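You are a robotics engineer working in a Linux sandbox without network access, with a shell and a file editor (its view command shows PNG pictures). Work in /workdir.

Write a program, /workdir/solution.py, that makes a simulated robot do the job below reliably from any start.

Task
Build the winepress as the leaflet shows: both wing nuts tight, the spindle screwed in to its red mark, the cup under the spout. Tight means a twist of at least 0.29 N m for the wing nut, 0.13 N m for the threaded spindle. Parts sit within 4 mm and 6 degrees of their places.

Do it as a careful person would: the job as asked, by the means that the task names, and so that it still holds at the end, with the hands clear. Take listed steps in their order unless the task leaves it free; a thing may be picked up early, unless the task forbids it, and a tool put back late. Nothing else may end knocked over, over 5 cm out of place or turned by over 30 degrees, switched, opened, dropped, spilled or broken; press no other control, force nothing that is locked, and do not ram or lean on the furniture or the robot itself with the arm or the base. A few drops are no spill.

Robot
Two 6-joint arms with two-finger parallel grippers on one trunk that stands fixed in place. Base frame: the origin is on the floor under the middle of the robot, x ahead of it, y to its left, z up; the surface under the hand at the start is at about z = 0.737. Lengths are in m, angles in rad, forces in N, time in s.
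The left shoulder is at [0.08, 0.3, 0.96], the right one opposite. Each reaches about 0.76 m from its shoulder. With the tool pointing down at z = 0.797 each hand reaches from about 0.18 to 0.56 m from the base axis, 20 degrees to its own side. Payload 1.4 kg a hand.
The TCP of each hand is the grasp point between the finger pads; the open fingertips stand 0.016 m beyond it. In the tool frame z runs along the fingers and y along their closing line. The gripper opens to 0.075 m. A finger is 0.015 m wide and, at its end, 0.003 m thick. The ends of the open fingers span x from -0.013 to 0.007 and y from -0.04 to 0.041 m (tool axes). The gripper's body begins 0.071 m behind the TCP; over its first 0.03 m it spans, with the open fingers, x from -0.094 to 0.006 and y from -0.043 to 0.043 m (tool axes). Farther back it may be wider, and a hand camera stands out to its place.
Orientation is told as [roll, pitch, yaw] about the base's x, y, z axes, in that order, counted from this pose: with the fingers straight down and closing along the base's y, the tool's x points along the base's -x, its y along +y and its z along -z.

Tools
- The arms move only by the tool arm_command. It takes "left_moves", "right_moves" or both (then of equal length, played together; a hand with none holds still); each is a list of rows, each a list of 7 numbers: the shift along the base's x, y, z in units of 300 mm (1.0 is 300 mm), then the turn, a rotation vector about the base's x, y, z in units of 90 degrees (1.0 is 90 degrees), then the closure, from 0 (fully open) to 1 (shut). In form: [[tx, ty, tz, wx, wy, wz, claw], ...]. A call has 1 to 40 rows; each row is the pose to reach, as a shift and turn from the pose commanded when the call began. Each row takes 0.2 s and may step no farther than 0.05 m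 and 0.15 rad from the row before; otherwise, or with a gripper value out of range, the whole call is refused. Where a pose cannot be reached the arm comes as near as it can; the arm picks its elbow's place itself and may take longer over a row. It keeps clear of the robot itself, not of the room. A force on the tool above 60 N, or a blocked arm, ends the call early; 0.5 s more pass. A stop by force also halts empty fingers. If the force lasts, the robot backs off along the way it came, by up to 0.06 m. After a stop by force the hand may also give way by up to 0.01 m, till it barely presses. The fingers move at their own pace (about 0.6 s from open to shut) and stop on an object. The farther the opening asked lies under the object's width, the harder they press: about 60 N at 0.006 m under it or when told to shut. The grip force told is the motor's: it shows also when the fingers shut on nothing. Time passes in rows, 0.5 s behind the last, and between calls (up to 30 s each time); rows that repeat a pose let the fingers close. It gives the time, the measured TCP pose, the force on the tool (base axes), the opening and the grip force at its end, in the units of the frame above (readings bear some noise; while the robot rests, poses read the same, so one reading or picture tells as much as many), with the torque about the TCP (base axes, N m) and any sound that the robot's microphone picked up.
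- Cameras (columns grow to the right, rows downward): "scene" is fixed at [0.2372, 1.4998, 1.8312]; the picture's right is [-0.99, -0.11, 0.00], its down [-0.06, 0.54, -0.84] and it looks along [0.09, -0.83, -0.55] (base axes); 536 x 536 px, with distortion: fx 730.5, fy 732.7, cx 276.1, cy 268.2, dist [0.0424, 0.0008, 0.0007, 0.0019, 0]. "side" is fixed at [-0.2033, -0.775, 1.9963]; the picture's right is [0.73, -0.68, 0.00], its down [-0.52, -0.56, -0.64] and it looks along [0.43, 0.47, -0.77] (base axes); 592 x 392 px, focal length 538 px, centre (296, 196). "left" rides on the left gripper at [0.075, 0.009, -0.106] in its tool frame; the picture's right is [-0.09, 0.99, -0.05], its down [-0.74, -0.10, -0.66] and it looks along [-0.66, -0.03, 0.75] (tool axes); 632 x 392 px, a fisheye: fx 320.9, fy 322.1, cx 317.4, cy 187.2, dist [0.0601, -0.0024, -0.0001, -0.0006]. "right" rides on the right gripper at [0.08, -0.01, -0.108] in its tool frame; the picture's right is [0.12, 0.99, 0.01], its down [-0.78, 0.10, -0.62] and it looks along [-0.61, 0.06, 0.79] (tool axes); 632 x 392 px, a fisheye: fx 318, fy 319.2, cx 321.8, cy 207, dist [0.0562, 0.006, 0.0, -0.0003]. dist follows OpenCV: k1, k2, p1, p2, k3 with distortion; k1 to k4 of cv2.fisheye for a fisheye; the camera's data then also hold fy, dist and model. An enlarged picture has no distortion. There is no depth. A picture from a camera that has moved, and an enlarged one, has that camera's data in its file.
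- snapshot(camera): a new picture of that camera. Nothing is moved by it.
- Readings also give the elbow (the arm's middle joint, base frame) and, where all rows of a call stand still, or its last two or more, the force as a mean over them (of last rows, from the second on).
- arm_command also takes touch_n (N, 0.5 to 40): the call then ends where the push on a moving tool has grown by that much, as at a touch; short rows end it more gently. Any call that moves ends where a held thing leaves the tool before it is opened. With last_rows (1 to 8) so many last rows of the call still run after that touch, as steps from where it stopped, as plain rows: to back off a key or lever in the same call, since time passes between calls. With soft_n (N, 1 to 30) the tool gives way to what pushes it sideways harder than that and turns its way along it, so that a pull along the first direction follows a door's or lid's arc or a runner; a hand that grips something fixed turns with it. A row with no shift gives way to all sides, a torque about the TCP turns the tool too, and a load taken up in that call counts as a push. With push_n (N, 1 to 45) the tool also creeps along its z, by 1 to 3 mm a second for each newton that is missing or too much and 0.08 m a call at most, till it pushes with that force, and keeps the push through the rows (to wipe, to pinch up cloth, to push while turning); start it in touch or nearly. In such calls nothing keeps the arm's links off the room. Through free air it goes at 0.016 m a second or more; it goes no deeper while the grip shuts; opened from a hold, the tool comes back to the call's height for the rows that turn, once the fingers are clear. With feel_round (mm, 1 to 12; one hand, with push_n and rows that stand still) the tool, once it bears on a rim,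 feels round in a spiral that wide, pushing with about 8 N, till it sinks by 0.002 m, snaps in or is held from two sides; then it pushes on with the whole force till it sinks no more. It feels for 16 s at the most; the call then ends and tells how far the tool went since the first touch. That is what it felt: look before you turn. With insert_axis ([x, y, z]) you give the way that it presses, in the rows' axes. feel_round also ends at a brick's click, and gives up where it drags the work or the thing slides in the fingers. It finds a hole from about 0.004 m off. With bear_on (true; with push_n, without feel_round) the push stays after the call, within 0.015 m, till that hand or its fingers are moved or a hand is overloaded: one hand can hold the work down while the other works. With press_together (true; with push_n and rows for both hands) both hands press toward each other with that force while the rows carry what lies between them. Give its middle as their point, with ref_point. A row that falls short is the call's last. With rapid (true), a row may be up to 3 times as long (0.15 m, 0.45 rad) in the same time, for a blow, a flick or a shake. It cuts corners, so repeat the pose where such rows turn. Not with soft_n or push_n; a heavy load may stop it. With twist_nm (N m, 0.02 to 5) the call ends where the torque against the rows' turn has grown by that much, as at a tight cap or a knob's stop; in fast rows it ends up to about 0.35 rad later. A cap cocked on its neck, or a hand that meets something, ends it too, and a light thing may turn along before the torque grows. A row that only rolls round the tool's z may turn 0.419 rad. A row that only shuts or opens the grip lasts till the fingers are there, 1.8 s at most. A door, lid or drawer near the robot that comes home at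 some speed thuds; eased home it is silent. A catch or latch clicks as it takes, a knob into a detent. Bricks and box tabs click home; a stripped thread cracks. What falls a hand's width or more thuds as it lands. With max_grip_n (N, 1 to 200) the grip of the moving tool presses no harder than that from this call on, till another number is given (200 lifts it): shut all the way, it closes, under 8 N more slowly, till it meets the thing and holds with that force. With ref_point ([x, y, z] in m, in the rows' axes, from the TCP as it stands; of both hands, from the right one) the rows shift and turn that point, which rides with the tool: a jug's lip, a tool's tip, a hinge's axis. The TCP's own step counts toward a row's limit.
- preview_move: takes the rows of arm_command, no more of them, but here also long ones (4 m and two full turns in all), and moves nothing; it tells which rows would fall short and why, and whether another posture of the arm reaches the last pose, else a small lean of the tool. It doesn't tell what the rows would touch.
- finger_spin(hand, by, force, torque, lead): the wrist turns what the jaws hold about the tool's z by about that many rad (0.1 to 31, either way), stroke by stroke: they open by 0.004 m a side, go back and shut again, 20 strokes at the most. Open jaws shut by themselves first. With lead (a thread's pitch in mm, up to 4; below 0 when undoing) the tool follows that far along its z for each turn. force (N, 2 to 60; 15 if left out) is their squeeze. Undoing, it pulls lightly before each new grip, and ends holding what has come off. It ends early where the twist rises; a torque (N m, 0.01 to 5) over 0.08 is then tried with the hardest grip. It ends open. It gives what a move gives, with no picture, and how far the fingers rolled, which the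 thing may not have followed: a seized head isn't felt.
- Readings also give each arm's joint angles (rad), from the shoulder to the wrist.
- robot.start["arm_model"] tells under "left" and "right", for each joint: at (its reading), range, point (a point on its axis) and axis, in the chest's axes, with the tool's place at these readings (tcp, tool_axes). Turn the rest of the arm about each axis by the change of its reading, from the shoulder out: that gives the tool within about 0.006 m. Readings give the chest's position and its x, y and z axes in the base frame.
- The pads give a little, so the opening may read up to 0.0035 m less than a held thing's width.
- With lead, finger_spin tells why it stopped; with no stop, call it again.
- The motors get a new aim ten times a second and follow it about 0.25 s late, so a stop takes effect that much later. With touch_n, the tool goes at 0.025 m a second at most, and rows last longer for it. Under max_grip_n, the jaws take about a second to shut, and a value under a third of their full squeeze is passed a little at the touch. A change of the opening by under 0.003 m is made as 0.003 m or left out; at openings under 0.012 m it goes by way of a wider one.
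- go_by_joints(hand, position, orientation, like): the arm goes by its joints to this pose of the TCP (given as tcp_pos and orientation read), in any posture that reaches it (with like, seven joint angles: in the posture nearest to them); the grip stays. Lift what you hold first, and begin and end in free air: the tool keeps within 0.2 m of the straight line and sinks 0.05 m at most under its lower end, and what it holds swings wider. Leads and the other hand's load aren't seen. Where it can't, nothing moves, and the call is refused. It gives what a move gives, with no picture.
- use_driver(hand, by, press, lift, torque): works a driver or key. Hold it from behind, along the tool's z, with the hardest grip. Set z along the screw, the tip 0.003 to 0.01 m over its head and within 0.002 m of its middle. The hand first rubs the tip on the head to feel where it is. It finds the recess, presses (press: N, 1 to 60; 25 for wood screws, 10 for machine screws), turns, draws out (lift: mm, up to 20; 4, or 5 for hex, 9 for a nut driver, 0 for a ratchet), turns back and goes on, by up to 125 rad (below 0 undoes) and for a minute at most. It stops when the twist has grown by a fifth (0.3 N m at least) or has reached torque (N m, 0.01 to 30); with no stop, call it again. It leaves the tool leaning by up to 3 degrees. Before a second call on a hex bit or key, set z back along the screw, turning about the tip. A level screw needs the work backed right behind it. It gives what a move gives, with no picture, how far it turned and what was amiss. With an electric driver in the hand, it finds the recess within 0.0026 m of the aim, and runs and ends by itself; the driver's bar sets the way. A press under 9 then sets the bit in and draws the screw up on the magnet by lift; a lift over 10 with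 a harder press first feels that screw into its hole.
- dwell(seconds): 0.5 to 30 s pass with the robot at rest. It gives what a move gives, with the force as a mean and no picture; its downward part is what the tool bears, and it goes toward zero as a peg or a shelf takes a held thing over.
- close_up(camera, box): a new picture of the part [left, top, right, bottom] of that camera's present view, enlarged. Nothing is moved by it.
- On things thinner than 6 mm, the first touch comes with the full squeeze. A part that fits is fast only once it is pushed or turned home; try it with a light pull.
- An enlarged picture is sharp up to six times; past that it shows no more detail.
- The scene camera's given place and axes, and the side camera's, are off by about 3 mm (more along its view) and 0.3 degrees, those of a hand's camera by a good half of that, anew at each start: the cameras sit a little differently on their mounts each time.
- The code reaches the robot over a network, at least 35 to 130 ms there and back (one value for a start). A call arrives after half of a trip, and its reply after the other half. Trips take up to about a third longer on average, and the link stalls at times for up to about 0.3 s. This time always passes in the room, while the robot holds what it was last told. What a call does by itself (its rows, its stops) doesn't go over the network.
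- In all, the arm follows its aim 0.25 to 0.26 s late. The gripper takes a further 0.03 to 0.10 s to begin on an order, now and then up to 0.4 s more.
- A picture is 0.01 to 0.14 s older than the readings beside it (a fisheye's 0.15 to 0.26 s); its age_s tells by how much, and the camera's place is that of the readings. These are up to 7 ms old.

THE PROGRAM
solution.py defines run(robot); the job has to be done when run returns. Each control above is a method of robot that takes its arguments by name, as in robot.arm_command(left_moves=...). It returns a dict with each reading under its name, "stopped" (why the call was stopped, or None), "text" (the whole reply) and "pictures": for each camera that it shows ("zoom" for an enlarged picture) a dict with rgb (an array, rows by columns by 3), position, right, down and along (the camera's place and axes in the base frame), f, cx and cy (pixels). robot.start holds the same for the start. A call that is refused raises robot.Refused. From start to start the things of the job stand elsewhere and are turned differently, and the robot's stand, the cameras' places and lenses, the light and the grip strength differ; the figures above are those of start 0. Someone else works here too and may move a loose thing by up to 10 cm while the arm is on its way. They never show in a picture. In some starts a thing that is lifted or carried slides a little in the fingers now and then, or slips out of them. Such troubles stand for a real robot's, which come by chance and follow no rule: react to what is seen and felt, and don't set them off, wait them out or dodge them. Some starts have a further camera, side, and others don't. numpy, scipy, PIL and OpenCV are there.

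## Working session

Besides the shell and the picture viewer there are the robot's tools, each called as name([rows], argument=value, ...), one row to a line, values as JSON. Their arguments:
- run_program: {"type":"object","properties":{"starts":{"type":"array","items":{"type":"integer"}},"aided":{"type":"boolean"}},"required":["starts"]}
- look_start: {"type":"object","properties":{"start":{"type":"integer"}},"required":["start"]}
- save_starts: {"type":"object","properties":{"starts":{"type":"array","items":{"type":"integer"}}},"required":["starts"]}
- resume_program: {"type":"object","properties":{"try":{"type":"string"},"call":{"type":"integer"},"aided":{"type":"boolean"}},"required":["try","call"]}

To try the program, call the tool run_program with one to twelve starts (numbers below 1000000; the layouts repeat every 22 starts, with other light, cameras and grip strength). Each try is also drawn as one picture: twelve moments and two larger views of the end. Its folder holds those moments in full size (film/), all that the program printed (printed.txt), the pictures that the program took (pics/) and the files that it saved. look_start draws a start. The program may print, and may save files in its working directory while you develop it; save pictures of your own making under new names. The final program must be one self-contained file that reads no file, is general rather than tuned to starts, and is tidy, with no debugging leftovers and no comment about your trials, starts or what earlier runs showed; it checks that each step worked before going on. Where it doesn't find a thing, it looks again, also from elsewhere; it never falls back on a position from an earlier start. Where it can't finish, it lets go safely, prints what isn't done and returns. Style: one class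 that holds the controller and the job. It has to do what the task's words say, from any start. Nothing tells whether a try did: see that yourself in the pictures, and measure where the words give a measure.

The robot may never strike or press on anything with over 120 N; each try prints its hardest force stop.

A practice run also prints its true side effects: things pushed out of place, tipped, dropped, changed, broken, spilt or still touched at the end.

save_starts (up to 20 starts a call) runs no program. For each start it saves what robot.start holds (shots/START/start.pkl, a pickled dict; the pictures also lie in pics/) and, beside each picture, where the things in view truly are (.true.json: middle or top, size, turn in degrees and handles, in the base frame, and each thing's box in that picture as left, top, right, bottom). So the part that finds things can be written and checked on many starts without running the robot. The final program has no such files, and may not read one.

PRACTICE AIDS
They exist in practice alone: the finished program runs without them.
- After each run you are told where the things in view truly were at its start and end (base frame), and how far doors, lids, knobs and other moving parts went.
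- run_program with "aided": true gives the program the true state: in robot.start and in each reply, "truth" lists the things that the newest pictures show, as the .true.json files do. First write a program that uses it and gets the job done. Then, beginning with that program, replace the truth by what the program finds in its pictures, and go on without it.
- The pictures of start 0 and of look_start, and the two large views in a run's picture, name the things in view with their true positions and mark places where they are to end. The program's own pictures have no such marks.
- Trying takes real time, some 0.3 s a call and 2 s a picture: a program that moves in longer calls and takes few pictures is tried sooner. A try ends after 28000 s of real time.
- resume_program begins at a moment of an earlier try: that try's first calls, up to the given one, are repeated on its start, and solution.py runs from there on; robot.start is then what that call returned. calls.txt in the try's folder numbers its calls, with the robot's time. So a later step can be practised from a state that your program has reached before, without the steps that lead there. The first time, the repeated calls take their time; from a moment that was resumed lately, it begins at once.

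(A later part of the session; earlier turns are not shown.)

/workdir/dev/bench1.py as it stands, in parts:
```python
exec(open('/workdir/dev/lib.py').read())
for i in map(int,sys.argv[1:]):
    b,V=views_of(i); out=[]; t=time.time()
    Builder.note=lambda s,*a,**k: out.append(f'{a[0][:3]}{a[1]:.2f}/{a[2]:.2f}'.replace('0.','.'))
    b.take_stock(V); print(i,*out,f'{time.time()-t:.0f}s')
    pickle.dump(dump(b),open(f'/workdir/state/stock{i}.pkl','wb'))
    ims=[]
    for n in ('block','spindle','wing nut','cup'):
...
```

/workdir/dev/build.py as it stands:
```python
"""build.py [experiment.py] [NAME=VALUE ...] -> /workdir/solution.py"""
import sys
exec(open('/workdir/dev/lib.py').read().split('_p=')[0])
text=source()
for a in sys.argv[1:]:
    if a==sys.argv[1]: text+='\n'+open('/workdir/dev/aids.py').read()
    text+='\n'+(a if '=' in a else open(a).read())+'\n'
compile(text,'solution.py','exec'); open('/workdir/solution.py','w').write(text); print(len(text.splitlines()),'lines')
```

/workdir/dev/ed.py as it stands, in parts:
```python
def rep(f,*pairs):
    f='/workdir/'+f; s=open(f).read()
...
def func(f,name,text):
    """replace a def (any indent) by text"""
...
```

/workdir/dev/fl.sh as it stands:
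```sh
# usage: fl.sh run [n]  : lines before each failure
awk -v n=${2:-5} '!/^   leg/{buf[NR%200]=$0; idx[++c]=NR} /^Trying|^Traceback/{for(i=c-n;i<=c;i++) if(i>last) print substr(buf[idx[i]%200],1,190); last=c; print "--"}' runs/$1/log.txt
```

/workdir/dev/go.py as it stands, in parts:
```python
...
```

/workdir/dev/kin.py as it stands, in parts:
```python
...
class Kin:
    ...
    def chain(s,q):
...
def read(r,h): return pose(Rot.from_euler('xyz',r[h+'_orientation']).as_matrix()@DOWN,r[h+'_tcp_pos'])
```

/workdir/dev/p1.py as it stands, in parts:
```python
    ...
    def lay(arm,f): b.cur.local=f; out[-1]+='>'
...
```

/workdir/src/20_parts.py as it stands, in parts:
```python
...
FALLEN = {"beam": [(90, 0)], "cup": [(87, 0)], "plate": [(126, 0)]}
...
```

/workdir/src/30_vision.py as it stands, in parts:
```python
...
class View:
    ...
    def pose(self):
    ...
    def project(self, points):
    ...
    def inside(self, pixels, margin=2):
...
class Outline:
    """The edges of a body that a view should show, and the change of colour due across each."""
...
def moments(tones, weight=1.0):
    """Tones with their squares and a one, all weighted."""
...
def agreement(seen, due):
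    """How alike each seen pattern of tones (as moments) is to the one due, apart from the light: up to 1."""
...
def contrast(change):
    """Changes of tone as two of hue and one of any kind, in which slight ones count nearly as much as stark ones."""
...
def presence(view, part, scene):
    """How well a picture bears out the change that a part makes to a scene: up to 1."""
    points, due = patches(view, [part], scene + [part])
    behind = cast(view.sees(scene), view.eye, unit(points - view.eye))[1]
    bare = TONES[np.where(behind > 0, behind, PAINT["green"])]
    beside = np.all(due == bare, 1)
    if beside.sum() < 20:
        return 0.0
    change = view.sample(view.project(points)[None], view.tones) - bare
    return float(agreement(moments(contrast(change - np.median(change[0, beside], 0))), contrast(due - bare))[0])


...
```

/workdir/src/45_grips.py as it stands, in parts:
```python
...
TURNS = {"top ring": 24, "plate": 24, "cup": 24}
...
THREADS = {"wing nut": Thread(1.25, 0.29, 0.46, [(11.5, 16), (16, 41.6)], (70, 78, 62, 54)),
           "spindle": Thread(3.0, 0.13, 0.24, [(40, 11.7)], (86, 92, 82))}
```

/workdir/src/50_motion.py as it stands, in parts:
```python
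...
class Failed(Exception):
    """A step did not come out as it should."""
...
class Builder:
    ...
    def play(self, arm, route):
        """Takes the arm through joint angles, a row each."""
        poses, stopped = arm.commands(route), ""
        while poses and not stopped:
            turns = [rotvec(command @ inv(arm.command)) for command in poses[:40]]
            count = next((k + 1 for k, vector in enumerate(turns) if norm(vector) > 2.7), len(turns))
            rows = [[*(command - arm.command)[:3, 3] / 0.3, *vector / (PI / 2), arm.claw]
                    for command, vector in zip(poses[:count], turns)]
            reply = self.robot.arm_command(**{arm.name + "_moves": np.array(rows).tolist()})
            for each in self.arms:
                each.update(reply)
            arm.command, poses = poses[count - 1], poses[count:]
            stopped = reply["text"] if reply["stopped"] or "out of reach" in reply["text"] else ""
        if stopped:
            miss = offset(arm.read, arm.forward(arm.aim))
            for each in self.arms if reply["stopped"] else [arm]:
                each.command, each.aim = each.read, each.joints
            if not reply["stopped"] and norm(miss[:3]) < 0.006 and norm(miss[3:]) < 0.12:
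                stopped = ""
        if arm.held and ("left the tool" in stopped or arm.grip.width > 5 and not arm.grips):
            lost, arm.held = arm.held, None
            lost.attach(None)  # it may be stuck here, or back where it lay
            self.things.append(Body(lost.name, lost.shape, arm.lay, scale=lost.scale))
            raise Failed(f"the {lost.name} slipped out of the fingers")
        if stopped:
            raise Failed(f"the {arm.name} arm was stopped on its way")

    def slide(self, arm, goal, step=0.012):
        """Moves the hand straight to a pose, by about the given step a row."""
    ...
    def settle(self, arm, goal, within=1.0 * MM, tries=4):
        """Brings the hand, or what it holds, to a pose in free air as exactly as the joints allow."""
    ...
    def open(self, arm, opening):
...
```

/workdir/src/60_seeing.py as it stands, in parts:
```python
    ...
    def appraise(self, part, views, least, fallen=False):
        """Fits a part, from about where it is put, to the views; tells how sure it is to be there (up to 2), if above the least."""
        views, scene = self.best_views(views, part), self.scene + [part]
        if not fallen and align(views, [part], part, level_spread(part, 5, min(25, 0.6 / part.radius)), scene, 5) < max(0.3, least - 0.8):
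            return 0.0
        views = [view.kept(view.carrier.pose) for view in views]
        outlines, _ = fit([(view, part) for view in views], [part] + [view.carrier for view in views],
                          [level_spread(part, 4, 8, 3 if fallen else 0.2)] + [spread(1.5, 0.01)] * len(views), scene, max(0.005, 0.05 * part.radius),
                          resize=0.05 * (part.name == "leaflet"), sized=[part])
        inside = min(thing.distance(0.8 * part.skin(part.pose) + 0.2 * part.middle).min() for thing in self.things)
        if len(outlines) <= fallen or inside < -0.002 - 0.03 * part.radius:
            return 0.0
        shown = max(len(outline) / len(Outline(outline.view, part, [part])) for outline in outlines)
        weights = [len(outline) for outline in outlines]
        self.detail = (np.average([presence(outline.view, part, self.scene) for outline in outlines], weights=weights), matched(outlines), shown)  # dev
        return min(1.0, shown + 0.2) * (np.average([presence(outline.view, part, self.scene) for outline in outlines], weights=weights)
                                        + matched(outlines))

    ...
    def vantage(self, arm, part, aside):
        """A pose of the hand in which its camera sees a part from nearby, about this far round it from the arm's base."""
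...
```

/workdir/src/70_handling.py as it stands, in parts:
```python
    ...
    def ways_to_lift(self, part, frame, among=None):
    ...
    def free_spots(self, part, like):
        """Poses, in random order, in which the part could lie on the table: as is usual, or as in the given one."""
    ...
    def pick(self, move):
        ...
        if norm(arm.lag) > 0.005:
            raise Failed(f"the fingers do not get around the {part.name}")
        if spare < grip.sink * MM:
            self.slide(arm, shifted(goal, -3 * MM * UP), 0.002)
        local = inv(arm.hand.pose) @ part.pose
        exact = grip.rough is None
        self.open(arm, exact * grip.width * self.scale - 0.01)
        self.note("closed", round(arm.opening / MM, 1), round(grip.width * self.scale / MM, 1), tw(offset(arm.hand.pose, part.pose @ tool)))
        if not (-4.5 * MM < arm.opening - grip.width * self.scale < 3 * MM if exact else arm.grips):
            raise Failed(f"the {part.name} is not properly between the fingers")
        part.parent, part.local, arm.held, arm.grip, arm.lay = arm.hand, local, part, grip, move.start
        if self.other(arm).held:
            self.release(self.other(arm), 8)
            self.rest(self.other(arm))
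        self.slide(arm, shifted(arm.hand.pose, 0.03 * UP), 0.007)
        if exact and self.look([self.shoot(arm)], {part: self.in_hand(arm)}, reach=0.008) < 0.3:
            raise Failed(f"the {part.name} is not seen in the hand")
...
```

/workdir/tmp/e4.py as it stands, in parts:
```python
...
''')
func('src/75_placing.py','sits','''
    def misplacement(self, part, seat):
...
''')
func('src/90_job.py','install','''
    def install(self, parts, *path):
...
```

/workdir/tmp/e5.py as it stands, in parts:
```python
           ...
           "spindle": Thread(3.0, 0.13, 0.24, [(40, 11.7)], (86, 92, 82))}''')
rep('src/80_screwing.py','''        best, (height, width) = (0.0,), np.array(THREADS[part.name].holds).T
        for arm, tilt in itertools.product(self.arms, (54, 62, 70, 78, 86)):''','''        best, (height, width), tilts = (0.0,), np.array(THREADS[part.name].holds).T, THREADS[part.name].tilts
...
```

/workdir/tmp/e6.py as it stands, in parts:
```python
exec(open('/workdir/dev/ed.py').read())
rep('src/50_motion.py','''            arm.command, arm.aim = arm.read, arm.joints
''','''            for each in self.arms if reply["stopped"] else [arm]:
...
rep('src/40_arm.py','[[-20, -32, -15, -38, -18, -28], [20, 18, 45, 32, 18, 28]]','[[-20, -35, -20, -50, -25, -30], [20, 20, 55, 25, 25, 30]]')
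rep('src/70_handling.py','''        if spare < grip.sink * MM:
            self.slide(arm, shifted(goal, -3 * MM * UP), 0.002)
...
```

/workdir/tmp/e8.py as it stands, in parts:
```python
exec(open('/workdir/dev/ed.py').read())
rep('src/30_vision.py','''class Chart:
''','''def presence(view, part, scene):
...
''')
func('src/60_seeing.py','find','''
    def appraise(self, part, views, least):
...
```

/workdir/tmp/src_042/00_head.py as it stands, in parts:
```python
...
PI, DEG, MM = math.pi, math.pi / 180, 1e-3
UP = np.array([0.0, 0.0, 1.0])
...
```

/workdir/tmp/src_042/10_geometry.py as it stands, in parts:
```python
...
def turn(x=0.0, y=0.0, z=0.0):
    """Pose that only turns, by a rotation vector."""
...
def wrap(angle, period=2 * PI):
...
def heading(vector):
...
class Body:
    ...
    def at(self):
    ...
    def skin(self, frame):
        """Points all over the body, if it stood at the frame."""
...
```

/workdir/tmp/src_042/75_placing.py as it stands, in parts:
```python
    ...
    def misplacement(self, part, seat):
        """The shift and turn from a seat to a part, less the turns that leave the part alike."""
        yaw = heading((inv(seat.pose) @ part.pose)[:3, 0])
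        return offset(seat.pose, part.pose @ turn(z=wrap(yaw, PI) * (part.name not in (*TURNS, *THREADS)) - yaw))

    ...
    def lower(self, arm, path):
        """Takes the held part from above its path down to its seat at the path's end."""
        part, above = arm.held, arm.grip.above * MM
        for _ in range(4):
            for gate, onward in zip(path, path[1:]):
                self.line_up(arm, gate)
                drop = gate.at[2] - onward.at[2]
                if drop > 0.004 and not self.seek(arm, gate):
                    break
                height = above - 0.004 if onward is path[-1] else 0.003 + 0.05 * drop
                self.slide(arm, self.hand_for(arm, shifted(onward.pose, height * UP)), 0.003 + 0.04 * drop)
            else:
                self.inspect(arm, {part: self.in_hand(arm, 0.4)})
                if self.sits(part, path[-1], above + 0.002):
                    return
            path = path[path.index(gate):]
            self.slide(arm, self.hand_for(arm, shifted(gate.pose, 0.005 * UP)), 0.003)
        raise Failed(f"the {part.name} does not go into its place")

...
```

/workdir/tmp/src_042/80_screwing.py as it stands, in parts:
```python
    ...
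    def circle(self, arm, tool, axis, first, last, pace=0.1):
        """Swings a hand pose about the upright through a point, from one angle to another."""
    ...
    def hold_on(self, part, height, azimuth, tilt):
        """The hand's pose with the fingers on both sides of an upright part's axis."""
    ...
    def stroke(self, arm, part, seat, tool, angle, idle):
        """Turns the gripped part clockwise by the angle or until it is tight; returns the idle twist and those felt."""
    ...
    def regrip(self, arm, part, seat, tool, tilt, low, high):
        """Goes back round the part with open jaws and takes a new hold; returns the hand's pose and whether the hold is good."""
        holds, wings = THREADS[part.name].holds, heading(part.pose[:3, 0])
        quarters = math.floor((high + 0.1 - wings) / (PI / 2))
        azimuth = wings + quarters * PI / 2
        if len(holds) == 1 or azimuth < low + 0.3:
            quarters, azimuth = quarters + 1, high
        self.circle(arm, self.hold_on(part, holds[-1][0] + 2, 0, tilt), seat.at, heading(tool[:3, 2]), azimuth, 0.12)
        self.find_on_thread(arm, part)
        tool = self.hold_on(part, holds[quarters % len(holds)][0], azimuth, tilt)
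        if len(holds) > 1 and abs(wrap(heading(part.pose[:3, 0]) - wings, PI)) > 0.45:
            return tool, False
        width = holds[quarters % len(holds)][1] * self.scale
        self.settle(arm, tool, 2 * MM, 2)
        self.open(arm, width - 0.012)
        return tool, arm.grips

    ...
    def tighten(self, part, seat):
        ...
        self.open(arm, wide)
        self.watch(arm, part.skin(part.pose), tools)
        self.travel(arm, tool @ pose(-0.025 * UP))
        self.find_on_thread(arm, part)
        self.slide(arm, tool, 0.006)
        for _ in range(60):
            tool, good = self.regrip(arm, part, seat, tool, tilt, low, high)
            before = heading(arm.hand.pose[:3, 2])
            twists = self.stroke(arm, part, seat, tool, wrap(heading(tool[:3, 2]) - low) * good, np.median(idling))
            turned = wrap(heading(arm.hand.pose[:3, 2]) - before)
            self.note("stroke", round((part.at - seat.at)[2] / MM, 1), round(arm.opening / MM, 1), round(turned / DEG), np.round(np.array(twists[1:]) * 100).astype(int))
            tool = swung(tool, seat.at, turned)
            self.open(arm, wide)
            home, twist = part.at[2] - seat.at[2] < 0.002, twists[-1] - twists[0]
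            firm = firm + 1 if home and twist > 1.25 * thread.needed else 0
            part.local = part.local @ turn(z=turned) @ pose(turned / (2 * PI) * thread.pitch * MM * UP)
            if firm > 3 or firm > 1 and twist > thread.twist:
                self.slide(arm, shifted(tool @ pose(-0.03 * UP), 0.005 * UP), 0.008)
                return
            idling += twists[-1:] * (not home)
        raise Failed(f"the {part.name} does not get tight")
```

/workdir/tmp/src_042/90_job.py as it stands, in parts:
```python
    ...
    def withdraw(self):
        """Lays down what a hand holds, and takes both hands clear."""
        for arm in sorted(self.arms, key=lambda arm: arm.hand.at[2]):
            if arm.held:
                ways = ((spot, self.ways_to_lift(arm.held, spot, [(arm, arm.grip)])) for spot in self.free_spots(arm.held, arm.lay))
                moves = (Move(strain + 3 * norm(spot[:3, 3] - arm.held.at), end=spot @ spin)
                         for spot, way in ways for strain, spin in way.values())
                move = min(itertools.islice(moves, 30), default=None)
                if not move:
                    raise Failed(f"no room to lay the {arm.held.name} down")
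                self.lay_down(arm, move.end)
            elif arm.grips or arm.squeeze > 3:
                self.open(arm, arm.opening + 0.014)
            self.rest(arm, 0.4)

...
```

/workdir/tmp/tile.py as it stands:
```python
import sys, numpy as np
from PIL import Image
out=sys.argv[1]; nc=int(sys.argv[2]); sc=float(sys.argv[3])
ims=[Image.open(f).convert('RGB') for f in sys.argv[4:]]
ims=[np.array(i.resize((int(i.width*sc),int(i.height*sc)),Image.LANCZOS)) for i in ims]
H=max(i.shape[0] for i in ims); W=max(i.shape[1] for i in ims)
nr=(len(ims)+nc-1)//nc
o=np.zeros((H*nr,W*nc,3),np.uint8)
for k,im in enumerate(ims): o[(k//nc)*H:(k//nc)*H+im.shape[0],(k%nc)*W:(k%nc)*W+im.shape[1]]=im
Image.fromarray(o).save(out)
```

View /workdir/tmp/a.png

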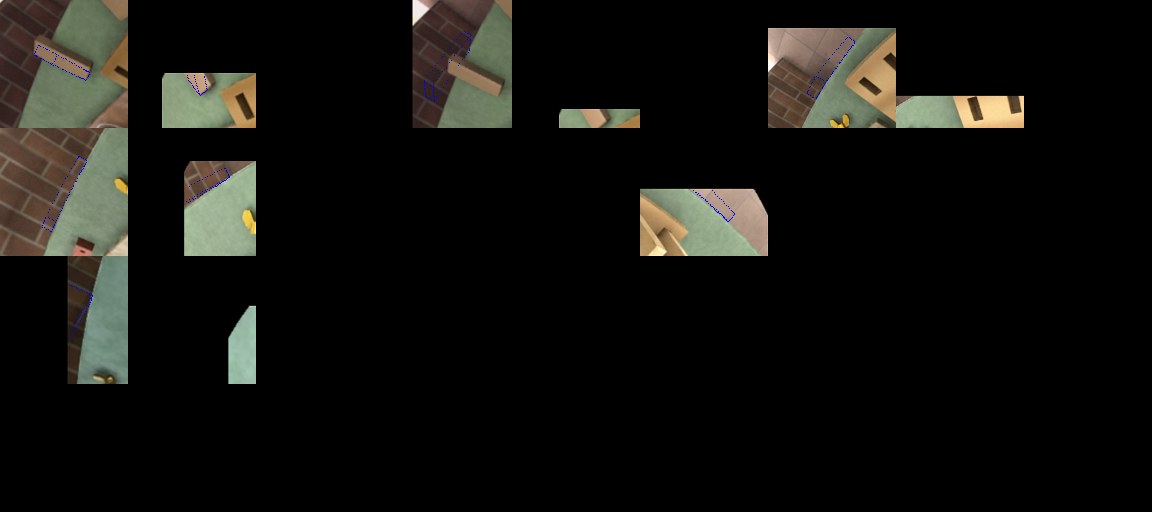

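```bash
cd /workdir && python3 - <<'E'
exec(open('dev/ed.py').read())
rep('src/30_vision.py','''    return float(agreement(moments(contrast(change - np.median(change[0, beside], 0))), contrast(due - bare))[0])''',
'''    alike = agreement(moments(contrast(change - np.median(change[0, beside], 0))), contrast(due - bare))[0]
    return float(alike) * min(1.0, 2 * np.sum(behind[~beside] > 0) / (np.sum(~beside) + 1))''')
rep('src/60_seeing.py','''        shown = max(len(outline) / len(Outline(outline.view, part, [part])) for outline in outlines)
''','''        shown = max(len(outline) / len(Outline(outline.view, part, [part]))
                    * outline.view.inside(outline.view.project(part.skin(part.pose))).mean() for outline in outlines)
''')
E
bash tmp/both.sh tmp/t8.py "13/drop7 2/drop7" "0/drop7 7/drop7"; bash tmp/both.sh dev/bench1.py "0 1 2 3 4 5 6" "7 8 9 10 11 12 13" | sed 's#/\.00##g' | cut -c1-200
```

```text
13/drop7 1.42 X1.04 1.51 1.5
2/drop7 1.47 1.32 1.31 X1.24 1.31 1.27 X1.25 X1.22
0/drop7 1.42 1.26 1.14 0.81
7/drop7 1.56 1.47 1.51 1.47 1.14
0 lea1.54 foo1.40 top1.59 bea1.29 pla1.48 blo1.52 win1.57 win1.54 spi1.21 cup1.41 18s
1 lea1.30 foo1.18/1.01 top1.57 bea1.43 pla1.47 blo1.65 win1.38 win1.50 spi1.35 cup1.45 17s
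2 lea1.25 foo1.39/.97 top1.53 bea1.43 pla1.46 blo1.46 win1.48 win1.47 spi.97/.48 cup1.24/.36 19s
3 lea1.44 foo1.37/.98 top1.50 bea1.46 pla1.46 blo1.46 win1.22/.95 win.95 spi1.01/.53 cup1.39 20s
4 lea1.49 foo1.34/.96 top1.58 bea1.55 pla1.48 blo1.64 win1.46 win1.37 spi1.31 cup1.38 23s
5 lea1.25/.48 foo1.41/.99 top1.52 bea1.40 pla1.33 blo1.39 win1.47 win1.47 spi1.07/.71 cup1.38 18s
6 lea1.34 foo1.34/1.07 top1.57 bea1.37 pla1.50 blo1.56 win1.41 win1.48 spi1.13/.34 cup1.42 17s
7 lea1.23 foo1.36/.92 top1.53 bea1.41 pla1.46 blo1.65 win1.44/1.26 win1.26 spi1.19/.72 cup1.39 17s
8 lea1.36 foo1.42 top1.62 bea1.24 pla1.47 blo1.59 win1.49 win1.07 spi1.33 cup1.37 16s
9 lea1.56 foo1.39 top1.52 bea1.52 pla1.43 blo1.57 win1.49 win1.41 spi1.20 cup1.30/.33 17s
10 lea1.36 foo1.33/.96 top1.51 bea1.55 pla1.41 blo1.62 win1.43 win1.50 spi1.30 cup1.41 18s
11 lea1.22 foo1.23/.99 top1.60 bea1.40 pla1.49 blo1.65 win1.49 win1.45 spi1.37 cup1.47 18s
12 lea1.50 foo1.46/1.04 top1.61 bea1.54 pla1.47 blo1.65 win1.42 win1.26 spi1.24/.57 cup1.44 17s
13 lea1.20 foo1.35/.98 top1.56 bea1.54 pla1.49 blo1.65 win1.50/1.18 win1.18 spi1.25 cup1.47 19s
```

```bash
cd /workdir
python3 dev/build.py dev/go.py MAXFAIL=6
```

```text
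2405 lines
```

run_program(starts=[23,24,37,44])

```text
start 23: the program ran to its end; ended at 103 s after 47 calls; force stops 0; side effects: winepress foot is still touched; picture: runs/043_start23/film.png
truly, at the start (base frame, m): slotted foot ring middle [0.761, -0.247, 0.752], turned -5.0 degrees; beech stave middle [0.448, 0.393, 0.788], turned 172.0 degrees; beech stave middle [0.441, 0.346, 0.788], turned 172.0 degrees; beech stave middle [0.435, 0.299, 0.788], turned 172.0 degrees; beech stave middle [0.429, 0.253, 0.788], turned 172.0 degrees; beech stave middle [0.422, 0.206, 0.788], turned 172.0 degrees; beech stave middle [0.51, 0.384, 0.788], turned 172.0 degrees; beech stave middle [0.504, 0.338, 0.788], turned -5.0 degrees; beech stave middle [0.497, 0.291, 0.788], turned 172.0 degrees; beech stave middle [0.491, 0.244, 0.788], turned 172.0 degrees; beech stave middle [0.484, 0.197, 0.788], turned -8.0 degrees; grooved top ring middle [0.688, 0.224, 0.751], turned 63.0 degrees; pressing plate middle [0.71, 0.402, 0.774], turned -60.0 degrees; cross beam middle [0.448, -0.161, 0.755], turned 165.0 degrees; juice cup middle [0.381, -0.076, 0.765], turned -20.0 degrees; wing nut middle [0.401, 0.05, 0.75], turned 28.0 degrees
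truly, at the end (base frame, m): slotted foot ring middle [0.499, -0.05, 1.04], turned 32.0 degrees; beech stave middle [0.448, 0.393, 0.788], turned 172.0 degrees; beech stave middle [0.441, 0.346, 0.788], turned 172.0 degrees; beech stave middle [0.435, 0.299, 0.788], turned 172.0 degrees; beech stave middle [0.429, 0.253, 0.788], turned 172.0 degrees; beech stave middle [0.422, 0.206, 0.788], turned 172.0 degrees; beech stave middle [0.51, 0.384, 0.788], turned 172.0 degrees; beech stave middle [0.504, 0.338, 0.788], turned -5.0 degrees; beech stave middle [0.497, 0.291, 0.788], turned 172.0 degrees; beech stave middle [0.491, 0.244, 0.788], turned 172.0 degrees; beech stave middle [0.484, 0.197, 0.788], turned -8.0 degrees; grooved top ring middle [0.688, 0.224, 0.751], turned 63.0 degrees; pressing plate middle [0.71, 0.402, 0.774], turned -60.0 degrees; cross beam middle [0.448, -0.161, 0.755], turned 165.0 degrees; juice cup middle [0.381, -0.076, 0.765], turned -20.0 degrees; wing nut middle [0.401, 0.05, 0.75], turned 28.0 degrees
last: find the parts @47 the foot ring: the foot ring is not properly between the fingers. @47 the foot ring: no room to lay the foot ring down. @47 the foot ring: no room to lay the foot ring down. @47 the foot ring: no room to lay the foot ring down. @47 the foot ring: no room to lay the foot ring down. @47 the foot ring: no room to lay the foot ring down. real 151

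start 24: the program ran to its end; ended at 1957 s after 1378 calls; force stops 0; side effects: winepress beam is still touched; winepress nut0 is still touched; picture: runs/043_start24/film.png
truly, at the start (base frame, m): slotted foot ring middle [0.709, 0.133, 0.745], turned 113.0 degrees; beech stave middle [0.429, 0.33, 0.78], turned 170.0 degrees; beech stave middle [0.421, 0.285, 0.78], turned 171.0 degrees; beech stave middle [0.414, 0.241, 0.78], turned 170.0 degrees; beech stave middle [0.406, 0.196, 0.78], turned 170.0 degrees; beech stave middle [0.398, 0.152, 0.78], turned 170.0 degrees; beech stave middle [0.488, 0.319, 0.78], turned 170.0 degrees; beech stave middle [0.48, 0.275, 0.78], turned 170.0 degrees; beech stave middle [0.473, 0.231, 0.78], turned 170.0 degrees; beech stave middle [0.465, 0.186, 0.78], turned 170.0 degrees; beech stave middle [0.458, 0.142, 0.78], turned 170.0 degrees; grooved top ring middle [0.677, -0.35, 0.744], turned -151.0 degrees; pressing plate middle [0.631, 0.36, 0.766], turned 77.0 degrees; cross beam middle [0.468, -0.319, 0.748], turned -133.0 degrees; juice cup middle [0.349, -0.032, 0.758], turned -4.0 degrees; wing nut middle [0.392, 0.031, 0.744], turned -119.0 degrees
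truly, at the end (base frame, m): slotted foot ring middle [0.584, -0.077, 0.807], turned 83.0 degrees; beech stave middle [0.535, -0.105, 0.84], turned 119.0 degrees; beech stave middle [0.528, -0.07, 0.84], turned 83.0 degrees; beech stave middle [0.543, -0.038, 0.84], turned 47.0 degrees; beech stave middle [0.633, -0.05, 0.84], turned 119.0 degrees; beech stave middle [0.625, -0.115, 0.84], turned -133.0 degrees; beech stave middle [0.596, -0.132, 0.84], turned -169.0 degrees; beech stave middle [0.608, -0.026, 0.84], turned 156.0 degrees; beech stave middle [0.561, -0.128, 0.84], turned 155.0 degrees; beech stave middle [0.574, -0.022, 0.84], turned -169.0 degrees; beech stave middle [0.64, -0.083, 0.84], turned 83.0 degrees; grooved top ring middle [0.585, -0.076, 0.875], turned -139.0 degrees; pressing plate middle [0.585, -0.077, 0.828], turned 32.0 degrees; cross beam middle [0.583, -0.075, 0.935], turned -96.0 degrees; juice cup middle [0.349, -0.032, 0.758], turned -4.0 degrees; wing nut middle [0.594, 0.015, 0.949], turned 123.0 degrees
last: set the beam @1091 ten the left wing nut: the left arm was stopped on its way. @1138 ten the left wing nut: the left arm was stopped on its way. @1236 ten the left wing nut: the left arm was stopped on its way. @1284 ten the left wing nut: the left arm was stopped on its way. @1331 ten the left wing nut: the left arm was stopped on its way. @1378 ten the left wing nut: the left arm was stopped on its way. real 3134

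start 37: the program ran to its end; ended at 2464 s after 1782 calls; force stops 0; side effects: none; picture: runs/043_start37/film.png
truly, at the start (base frame, m): slotted foot ring middle [0.577, -0.518, 0.752], turned -175.0 degrees; beech stave middle [0.464, 0.234, 0.789], turned 166.0 degrees; beech stave middle [0.453, 0.188, 0.789], turned 166.0 degrees; beech stave middle [0.441, 0.142, 0.789], turned 166.0 degrees; beech stave middle [0.43, 0.096, 0.789], turned 166.0 degrees; beech stave middle [0.419, 0.05, 0.789], turned 166.0 degrees; beech stave middle [0.525, 0.219, 0.789], turned 166.0 degrees; beech stave middle [0.514, 0.173, 0.789], turned 166.0 degrees; beech stave middle [0.503, 0.127, 0.789], turned 166.0 degrees; beech stave middle [0.491, 0.081, 0.789], turned 166.0 degrees; beech stave middle [0.48, 0.035, 0.789], turned 166.0 degrees; grooved top ring middle [0.641, 0.045, 0.751], turned 169.0 degrees; pressing plate middle [0.616, 0.175, 0.775], turned -23.0 degrees; cross beam middle [0.718, -0.381, 0.756], turned 2.0 degrees; juice cup middle [0.428, -0.417, 0.765], turned 39.0 degrees; wing nut middle [0.576, -0.345, 0.75], turned 29.0 degrees
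truly, at the end (base frame, m): slotted foot ring middle [0.602, -0.181, 0.818], turned -97.0 degrees; beech stave middle [0.543, -0.174, 0.852], turned 83.0 degrees; beech stave middle [0.591, -0.124, 0.852], turned 12.0 degrees; beech stave middle [0.645, -0.222, 0.852], turned 47.0 degrees; beech stave middle [0.66, -0.189, 0.852], turned 83.0 degrees; beech stave middle [0.653, -0.153, 0.852], turned 119.0 degrees; beech stave middle [0.55, -0.21, 0.852], turned 119.0 degrees; beech stave middle [0.558, -0.141, 0.852], turned 47.0 degrees; beech stave middle [0.577, -0.235, 0.852], turned 155.0 degrees; beech stave middle [0.627, -0.128, 0.852], turned 155.0 degrees; beech stave middle [0.613, -0.239, 0.852], turned -169.0 degrees; grooved top ring middle [0.601, -0.181, 0.889], turned 109.0 degrees; pressing plate middle [0.601, -0.181, 0.84], turned -38.0 degrees; cross beam middle [0.602, -0.182, 0.952], turned 83.0 degrees; juice cup middle [0.473, -0.165, 0.778], turned 74.0 degrees; wing nut middle [0.613, -0.085, 0.966], turned 40.0 degrees
last: take the hands clear @132 stave 1: the stave does not sit in its place. @1474 w in the spindle: the spindle does not go into its place. real 3772

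start 44: the program ran to its end; ended at 2341 s after 1682 calls; force stops 0; side effects: none; picture: runs/043_start44/film.png
truly, at the start (base frame, m): slotted foot ring middle [0.61, -0.369, 0.746], turned -87.0 degrees; beech stave middle [0.31, 0.303, 0.78], turned -175.0 degrees; beech stave middle [0.314, 0.259, 0.78], turned -175.0 degrees; beech stave middle [0.318, 0.215, 0.78], turned -175.0 degrees; beech stave middle [0.321, 0.171, 0.78], turned -175.0 degrees; beech stave middle [0.325, 0.127, 0.78], turned -175.0 degrees; beech stave middle [0.368, 0.308, 0.78], turned -175.0 degrees; beech stave middle [0.372, 0.264, 0.78], turned -175.0 degrees; beech stave middle [0.376, 0.22, 0.78], turned -174.0 degrees; beech stave middle [0.38, 0.176, 0.78], turned -178.0 degrees; beech stave middle [0.384, 0.133, 0.78], turned -175.0 degrees; grooved top ring middle [0.509, 0.173, 0.745], turned 171.0 degrees; pressing plate middle [0.529, 0.411, 0.767], turned 93.0 degrees; cross beam middle [0.527, -0.538, 0.749], turned -176.0 degrees; juice cup middle [0.664, -0.101, 0.758], turned 17.0 degrees; wing nut middle [0.374, -0.397, 0.744], turned -101.0 degrees
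truly, at the end (base frame, m): slotted foot ring middle [0.522, -0.055, 0.807], turned -87.0 degrees; beech stave middle [0.467, -0.058, 0.839], turned 93.0 degrees; beech stave middle [0.476, -0.025, 0.839], turned 57.0 degrees; beech stave middle [0.542, -0.106, 0.839], turned -159.0 degrees; beech stave middle [0.564, -0.021, 0.839], turned 129.0 degrees; beech stave middle [0.577, -0.053, 0.839], turned 93.0 degrees; beech stave middle [0.48, -0.09, 0.839], turned 128.0 degrees; beech stave middle [0.502, -0.004, 0.839], turned -159.0 degrees; beech stave middle [0.537, -0.002, 0.839], turned 165.0 degrees; beech stave middle [0.508, -0.108, 0.839], turned 164.0 degrees; beech stave middle [0.568, -0.085, 0.839], turned -123.0 degrees; grooved top ring middle [0.521, -0.056, 0.873], turned 148.0 degrees; pressing plate middle [0.521, -0.056, 0.827], turned 43.0 degrees; cross beam middle [0.521, -0.054, 0.932], turned -86.0 degrees; juice cup middle [0.402, -0.06, 0.77], turned -4.0 degrees; wing nut middle [0.517, 0.035, 0.945], turned 42.0 degrees
last: take the hands clear real 3667
```

```bash
cd /workdir; for s in 37 44; do grep -E "^stroke|^##|^sweep|^thread" runs/043_start$s/log.txt | grep -B3 -E "^## (tigh|screw)" | cut -c1-110; done; ls runs/043_start37/film | tail -3; f() { ls runs/043_start$1/look*.jpg | sed 's/.*look//; s/.jpg//' | sort -n | awk -v n=$(grep "## $2" runs/043_start$1/log.txt | sed 's/.*call //; s/ .*//') '$1<n{l=$1} END{print l}'; }; python3 tmp/tile.py tmp/a.png 2 0.5 runs/043_start37/look$(f 37 screw).jpg runs/043_start44/look$(f 44 screw).jpg runs/043_start37/look$(f 37 "tighten the right").jpg runs/043_start44/look$(f 44 "tighten the left").jpg
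```

```text
stroke -0.3 16.8 -87 [ 3  1 10  9 12  9  9]
stroke 0.3 42.6 -97 [10  6  5  7 10 18 49 58]
stroke -0.9 15.5 -28 [ 1 94]
## tighten the left wing nut real 2311: call 1060 t=1450.3
--
stroke -1.2 15.5 -91 [ 4  5  5  6 11  9  9]
stroke -0.5 42.2 -64 [ 6  5  8 30 46 54]
stroke -1.6 15.5 -26 [ 7 74]
## tighten the right wing nut real 2960: call 1387 t=1926.0
--
stroke 0.9 11.6 -84 [ 7  4  4  4  3  1  2  2  6 12 11]
stroke 0.0 11.6 -15 [21 17 29 31]
stroke -0.2 11.6 -12 [21 30 35]
## screw in the spindle real 3691: call 1738 t=2409.9
stroke -0.4 15.1 -113 [6 9 2 4 7 5 4 3 4]
stroke -0.2 39.6 -30 [14 43 46 54]
stroke -0.4 39.6 -12 [83]
## tighten the left wing nut real 2388: call 1107 t=1470.2
--
stroke -0.2 39.6 -97 [ 7  6  7  5  1  8 14 19]
stroke -0.7 13.9 -43 [39 32 25 10 53]
stroke 0.1 14.4 -13 [104]
## tighten the right wing nut real 3052: call 1420 t=1947.1
--
stroke 1.4 10.6 -113 [ 8  5  7  6  4  6  4  8  7  0  7  8  6 10  7  6]
stroke 0.3 10.6 -97 [ 8  8  6  2  4  4  3  5 13 13 17 21 24 28 23 33]
stroke -0.3 10.3 -9 [28 41]
## screw in the spindle real 3589: call 1648 t=2284.7
09_1651s.png
10_2033s.png
11_2464s.png
```

View /workdir/tmp/a.png

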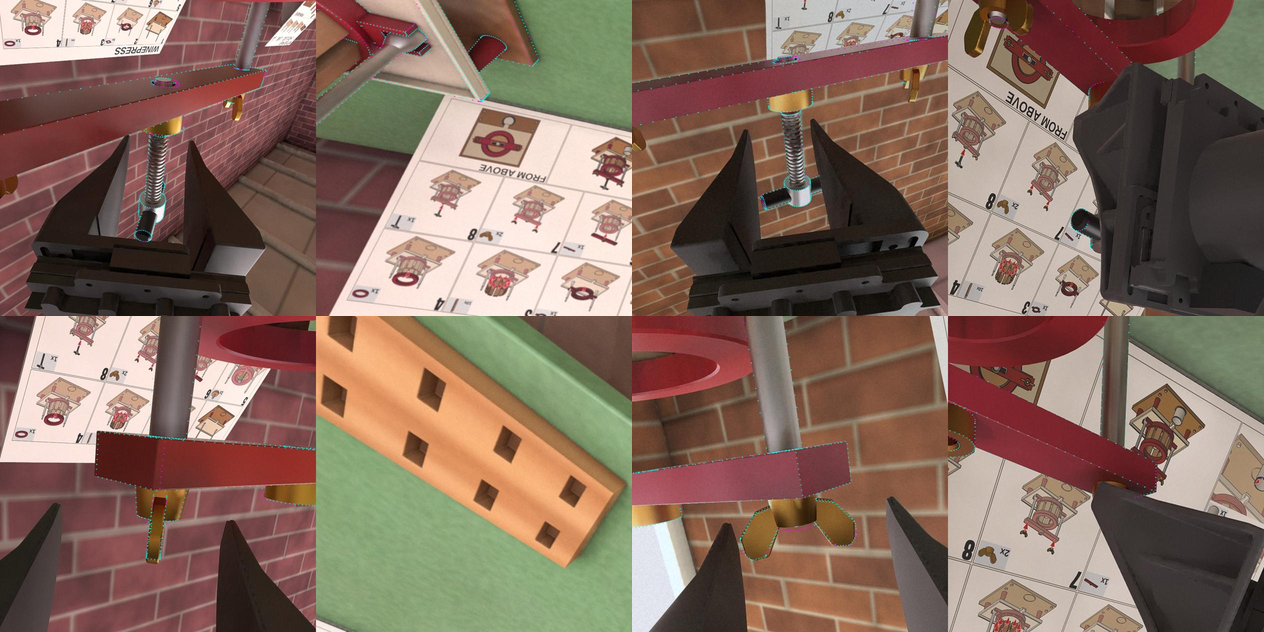

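```bash
cd /workdir && bash dev/fl.sh 043_start23 12 | head -14 | cut -c1-150; bash dev/fl.sh 043_start24 5 | head -24; bash dev/fl.sh 043_start37 5
```

```text
press 10 [0.593, 0.011, 0.739] 1.049
full rack 1.53 0 [0.465, 0.295, 0.782]; leaflet 1.07 0.49 [0.953, 0.207, 0.88]; foot ring 1.39 0 [0.758, -0.248, 0.749]; top ring 1.6 0 [0.686, 0.223,
plan foot ring -; 7.1 right 162 53 0;
  look29 r[-0.1 0.6 -0.4|-0.2 -0.3 0.4] foot[-1.6 -0.4 0.0|0.0 -0.1 -0.3] 60/60
  look31 r[0.1 1.2 -0.4|-0.1 -0.0 -0.0] foot[-0.2 1.6 -0.0|-0.0 -0.0 -0.1] 57/57
closed 25.4 23.4 [0.4 0.0 -0.5|0.2 0.1 -0.1]
  look35 r[0.0 0.0 0.0|0.0 0.0 0.0] foot[2.8 0.5 1.0|0.3 -0.3 1.2] 67/67
in hand [-0.5 -1.2 -2.2|-0.6 0.3 -1.2]
  look41 l[0.3 -0.4 1.4|0.1 0.1 -0.1] foot[-0.6 -1.6 -2.0|0.5 0.2 0.1] 55/55 27/30 33/37
  look43 l[0.1 -1.2 -0.7|0.1 -0.1 0.1] foot[0.1 0.3 -0.0|0.5 0.2 -0.1] 55/55
closed 26.4 23.4 [-0.9 -0.2 -0.2|0.8 0.3 1.4]
Trying to set the foot ring: the foot ring is not properly between the fingers.
--
## FAIL: call 47 t=102.8
stroke -0.9 15.1 -28 [ 3 56]
  look1080 l[0.5 -0.5 -0.2|0.4 0.3 0.5] wing[0.0 -0.0 -0.5|0.0 0.0 12.5] 50/60
stroke -1.5 30.2 0 []
  look1087 l[0.8 -1.2 -0.2|0.4 0.4 -0.1] wing[0.0 -0.0 0.4|0.0 -0.0 6.2] 50/59
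  [1091 stopped in row 5 (left hand): the held thing left the tool; =m]
Trying to tighten the left wing nut: the left arm was stopped on its way.
--
  look1122 l[1.7 -3.7 2.7|0.1 0.9 -0.6] wing[0.1 0.0 0.5|-0.0 0.0 4.4] 61/62
  look1126 l[6.0 0.5 0.4|0.1 0.6 -0.3] wing[0.0 0.0 -0.5|-0.0 -0.0 2.6] 65/62
stroke -1.1 14.3 -28 [ 2 96]
  look1135 l[1.2 -0.6 -0.4|0.3 0.3 0.0] wing[0.0 -0.0 0.1|0.0 0.0 16.3] 57/61
  [1138 stopped in row 4 (left hand): the held thing left the tool; =m]
Trying to tighten the left wing nut: the left arm was stopped on its way.
--
stroke -1.0 40.2 -12 [79]
  look1225 l[5.6 1.5 1.0|-0.2 0.7 0.6] wing[0.0 -0.0 -0.6|0.0 -0.0 18.1] 60/61
stroke -1.7 30.8 0 []
  look1232 l[-3.3 -1.0 -0.9|0.0 -0.5 -0.4] wing[0.0 0.0 1.1|0.0 -0.0 4.4] 58/63
  [1236 stopped in row 5 (left hand): the held thing left the tool; =m]
Trying to tighten the left wing nut: the left arm was stopped on its way.
--
  look1267 l[0.6 -3.4 2.7|0.4 0.3 -0.7] wing[0.0 0.1 0.1|-0.1 0.0 -0.6] 60/63
  look1271 l[-1.9 -0.7 -0.5|0.0 -0.3 -0.3] wing[0.0 -0.0 -0.4|0.0 0.0 2.1] 48/59 50/59 49/60 48/52 34/49 30/49 26/48 49/52
stroke -0.8 40.2 -12 [76]
seek [-0.1 -1.0 -5.0|0.7 0.2 -0.0] [ 3.5  0.5 -0.1]
  look127 r[-0.6 -0.8 -0.1|0.1 -0.1 0.0] stav[0.0 -0.3 -0.1|-0.1 -0.0 0.1] 63/57
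seat [-0.5 1.2 0.2|0.6 -0.0 -0.1]
  look132 r[0.4 -0.1 0.5|0.1 -0.0 -0.0] stav[0.8 0.9 0.4|-0.8 -0.2 -5.9] 71/57
seat [0.0 2.3 0.4|-0.0 -0.1 -5.8]
Trying to set stave 1: the stave does not sit in its place.
--
seek [1.0 1.5 1.1|2.4 -1.1 0.6] [ 1.9 -0.8  2. ]
seek [1.1 1.1 1.0|2.3 -1.1 0.5] [ 2.3 -0.1  1.6]
  look1471 r[0.3 -0.7 -0.5|0.1 0.0 -0.0] spin[0.0 0.8 -0.0|0.5 0.0 0.0] 62/62
seek [0.4 1.5 1.1|2.9 -1.1 0.4] [-0.4 -0.1  1.2]
seek [0.1 1.4 1.1|3.0 -1.2 0.6] [ 2.1 -0.6  1.4]
Trying to screw in the spindle: the spindle does not go into its place.
--
```

```bash
cd /workdir && grep -h "heard" runs/043_*/log.txt | sed 's/[0-9]//g' | sort | uniq -c; grep -v "^   leg" runs/043_start37/log.txt | awk '/## tighten the right/{p=1} p{print} /Trying to screw/{exit}' | grep -v "^  look" | cut -c1-90 | awk 'NR<=22 || /line up|closed|in hand/' | head -34; for s in 24 37 44; do grep "^##" runs/043_start$s/log.txt | sed 's/.*call //; s/ .*//' | awk '{printf "%d ", $1-l; l=$1} END{print ""}'; done
```

```text
## tighten the right wing nut real 2960: call 1387 t=1926.0
spindle 1.4 0 [0.471, -0.649, 0.748]; plan spindle -; 3.6 right 0 18 0;
closed 11.6 21.1 [-1.4 1.4 -8.0|-0.6 -0.1 0.5]
in hand [-1.4 -0.2 -7.8|-0.1 -0.2 -0.0]
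spindle 1.31 0 [0.511, -0.464, 0.748]; plan spindle 1.2 right 90 70 0; -;
closed 11.6 12.3 [-0.5 2.3 -3.5|-0.2 -0.5 -0.3]
in hand [-0.3 -0.2 -1.7|0.1 -2.3 0.2]
line up [5.9 -1.1 -6.1|-0.5 -0.5 -0.4]
line up [-0.6 0.8 0.5|-0.1 0.0 0.3]
seek [2.1 2.9 -0.2|1.0 -0.5 -0.0] [0.2 0.1 1.2]
line up [0.6 0.2 -1.8|-0.3 -0.2 0.1]
seek [1.2 2.2 -0.8|1.0 -0.2 -0.1] [0.1 0.1 1.5]
seek [0.5 4.6 -0.1|2.1 -0.8 0.2] [3.  0.9 0.3]
line up [1.5 0.6 -0.5|0.0 -0.3 0.0]
line up [0.2 0.0 -1.2|0.1 -0.0 -0.1]
seek [3.2 2.2 0.1|1.0 -0.8 -0.2] [-0.5  0.3  1.2]
line up [-0.1 2.4 0.4|0.7 -0.0 0.1]
line up [0.8 0.4 0.7|0.1 -0.0 -0.0]
seek [1.0 2.9 -1.8|1.1 -0.5 0.2] [0.3 0.4 0.1]
seek [0.5 2.7 -0.9|1.3 -0.9 0.4] [ 0.2  1.6 -1.3]
seek [0.8 2.3 -0.5|1.6 -0.9 0.5] [ 2.5  1.3 -0.3]
seek [1.0 1.5 1.1|2.4 -1.1 0.6] [ 1.9 -0.8  2. ]
113 38 41 32 69 80 55 57 27 47 62 30 60 33 347 47 98 48 47 47 
68 64 62 40 34 34 32 72 42 54 41 50 83 52 332 327 87 264 42 2 
78 42 37 43 67 66 43 38 47 40 33 30 68 30 445 313 228 32 2 
```

```bash
cd /workdir && cat > dev/sk.py <<'E'
import sys,re,glob
for f in sorted(glob.glob(f'/workdir/runs/{sys.argv[1]}*/log.txt')):
    out='';prev=''
    for l in open(f):
        if l.startswith('line up'): out+='.'; prev='l'
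        elif l.startswith('seek'):
            x,y,z=map(float,re.findall(r'-?\d+\.\d',l)[:3]); out+='S' if z<-4 else 'x' if (x*x+y*y)>3.5**2 else 's'
        elif l.startswith('closed'): out+='G'
        elif l.startswith('thread'): out+='T'
        elif l.startswith('## FAIL'): out+='F'
        elif l.startswith('##'): out+=' '
    print(f.split('/')[-2][9:],out)
E
python3 dev/sk.py 043
```

```text
23 GGFFFFFF
24 G..S....sS...S....S G....S G....S G..S G...SG..S G...ssssssSG..S G..S...sssS G......S G..S G.....S G......S G..S G...S....sS G...S G...ssssSTFFFFFF
37 G..S...S G..sssssss..sssSFG..sssssS G....S G..S G..sS G..S G..ssSG...S G..ssssS G.....sssS G..sssssS GG..S GG....S....sS GG..S GG...ST GG..sST GG..x.sx..x..sssssssFG...ST G.....  
44 G...S....S G...sS G...S G...sssS G..ssSG..S G...sSG..S G....S G...ssS G....ssS G...sS G..S G..S G..sS......S G..S GGG...sssssssT G..sST G..ST G...  
```

```bash
cd /workdir && python3 - <<'E'
exec(open('dev/ed.py').read())
func('src/80_screwing.py','stroke','''    def stroke(self, arm, seat, tool, angle, stride, limit):
        """Turns the gripped part clockwise by the angle, at most a stride at a time, until a twist is felt; returns the last felt."""
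        turned, twist = 0.0, 0.0
        self.twists = []  # dev
        while turned < angle and twist < limit and arm.grips:
            step = min(angle - turned, max(2 * DEG, stride * (1 - twist / limit)))
            self.circle(arm, tool, seat.at, -turned, -turned - step, 0.03 + 0.1 * step)
            turned += step + 1e-9
            twist = (arm.torque + np.cross(arm.hand.at - seat.at, arm.force))[2]
            self.twists.append(round(100 * twist))  # dev
        return twist
''')
rep('src/80_screwing.py','''            twists = self.stroke(arm, part, seat, tool, wrap(heading(tool[:3, 2]) - low) * good, np.median(idling))
''','''            home, idle = part.at[2] - seat.at[2] < 0.002, np.median(idling)
            stride = 4 * DEG if firm else thread.twist / 0.04 * DEG if home else 1.0
            twist = self.stroke(arm, seat, tool, wrap(heading(tool[:3, 2]) - low) * good, stride, idle + thread.twist) - idle
''','np.round(np.array(twists[1:]) * 100).astype(int))','*self.twists)','''            home, twist = part.at[2] - seat.at[2] < 0.002, twists[-1] - twists[0]
            firm = firm + 1 if home and twist > 1.25 * thread.needed else 0
            part.local = part.local @ turn(z=turned) @ pose(turned / (2 * PI) * thread.pitch * MM * UP)
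''','''            firm = firm + 1 if home and twist > 1.25 * thread.needed else firm * (turned > -0.6)
            turned = min(0.0, turned + 0.3 * twist)  # the pads give
            part.local = part.local @ turn(z=turned) @ pose(turned / (2 * PI) * thread.pitch * MM * UP)
''','idling += twists[-1:] * (not home)','idling += [idle + twist] * (good and not home)',
'''        tool = self.hold_on(part, holds[quarters % len(holds)][0], azimuth, tilt)
        if len(holds) > 1 and abs(wrap(heading(part.pose[:3, 0]) - wings, PI)) > 0.45:
            return tool, False
        width = holds[quarters % len(holds)][1] * self.scale
        self.settle(arm, tool, 2 * MM, 2)
        self.open(arm, width - 0.012)
        return tool, arm.grips''','''        skew = wrap(heading(part.pose[:3, 0]) - wings, PI) * (len(holds) > 1)
        height, width = holds[quarters % len(holds)]
        if abs(skew) > 0.25:
            return self.hold_on(part, height, azimuth, tilt), False
        tool = self.hold_on(part, height, azimuth + skew, tilt)
        self.slide(arm, tool, 0.004)
        self.settle(arm, tool, 2 * MM, 1)
        self.open(arm, width * self.scale - 0.012)
        return tool, bool(arm.grips)''')
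rep('src/50_motion.py','''        if stopped:
            raise Failed(f"the {arm.name} arm was stopped on its way")''','''        if "left the tool" in stopped:  # the fingers have only slid off something that is fixed
            self.play(arm, [goal] * 2)
        elif stopped:
            raise Failed(f"the {arm.name} arm was stopped on its way")''')
rep('src/50_motion.py','''        if "left the tool" in stopped:  # the fingers have only slid off something that is fixed
            self.play(arm, [goal] * 2)
        elif stopped:
''','''        if stopped and "left the tool" not in stopped:  # fingers that slide off a fixed part do no harm
''')
rep('src/70_handling.py','self.scale < 3 * MM if exact','self.scale < 4.5 * MM if exact')
rep('src/75_placing.py','(part.name not in (*TURNS, *THREADS))','(part.name in ("foot ring", "beam"))','less the turns that leave the part alike','less the turns that do not matter','''        for _ in range(4):
            for gate''','''        for _ in range(5):
            for gate''')
rep('src/90_job.py','key=lambda arm: arm.hand.at[2]):','key=lambda arm: (bool(arm.held), arm.hand.at[2])):',
'''                ways = ((spot, self.ways_to_lift(arm.held, spot, [(arm, arm.grip)])) for spot in self.free_spots(arm.held, arm.lay))
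''','''                spots = itertools.chain([arm.lay] * int(arm.lay[2, 3] < self.table.at[2] + 0.015), self.free_spots(arm.held, arm.lay))
                ways = ((spot, self.ways_to_lift(arm.held, spot, [(arm, arm.grip)])) for spot in spots)
''')
E
sed -n '/def regrip/,$p' src/80_screwing.py | grep -n "quarters\|firm"; cat dev/p1.py | head -40 | cut -c1-220
```

```text
4:        quarters = math.floor((high + 0.1 - wings) / (PI / 2))
5:        azimuth = wings + quarters * PI / 2
7:            quarters, azimuth = quarters + 1, high
11:        height, width = holds[quarters % len(holds)]
28:        thread, idling, firm = THREADS[part.name], [0.03], 0
45:            stride = 4 * DEG if firm else thread.twist / 0.04 * DEG if home else 1.0
51:            firm = firm + 1 if home and twist > 1.25 * thread.needed else firm * (turned > -0.6)
54:            if firm > 3 or firm > 1 and twist > thread.twist:
exec(open('/workdir/dev/lib.py').read())
def world(i):
    b=restore(f'/workdir/state/survey{i}.pkl'); s=b.scale
    for rack in b.named('full rack'):
        rack.name='rack'; rack.shape=SHAPES['rack']; b.things+=[Body('stave',SHAPES['stave'],pose(s*np.array(p)),rack,s) for p in RACK_PLACES]
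    return b
def main(i):
    b=world(i); P=b.press; t=time.time(); out=[]
    Builder.note=lambda *a,**k:None
    def pick(m):
        g=m.grip; out.append(f"{m.arm.name[0]}{g.tilt}{'^%d'%g.above if g.above else ''}{'~' if g.rough is not None else ''}"+(f":{m.strain:.0f}" if m.strain>3 else '')); m.part.parent=None; m.part.local=m.start; b.cur=m
    def lay(arm,f): b.cur.local=f; out[-1]+='>'
    def put(arm,path): b.cur.local=path[-1].pose; b.cur.attach(P)
    def tighten(part,seat):
        a,tilt,lo,hi=b.sweep(part,seat); out.append(f'({a.name[0]}{tilt},{(hi-lo)/DEG:.0f})'); part.local=seat.local
    b.pick,b.lay_down,b.put,b.tighten,b.look_closer=pick,lay,put,tighten,lambda p:p
    b.travel=b.slide=b.settle=b.open=lambda *a:None
    b.hand_for=lambda *a: out.append('=') if out[-1]!='=' else None
    b.sight=lambda *a: out.append('drag')
    for what,step in b.steps()[1:]:
        if 'stave' not in what or what.endswith(' 1'): out.append(what.split()[-1][:3].upper() if 'stave' not in what else 'ST')
        try: step()
        except Failed as e:
            out.append('!!'+str(e)[:14])
            if 'cup' not in what: break
    print(i,' '.join(out),f'{time.time()-t:.0f}s',flush=True)
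if 'p1' in sys.argv[0]:
    for i in map(int,sys.argv[1:]): main(i)
```

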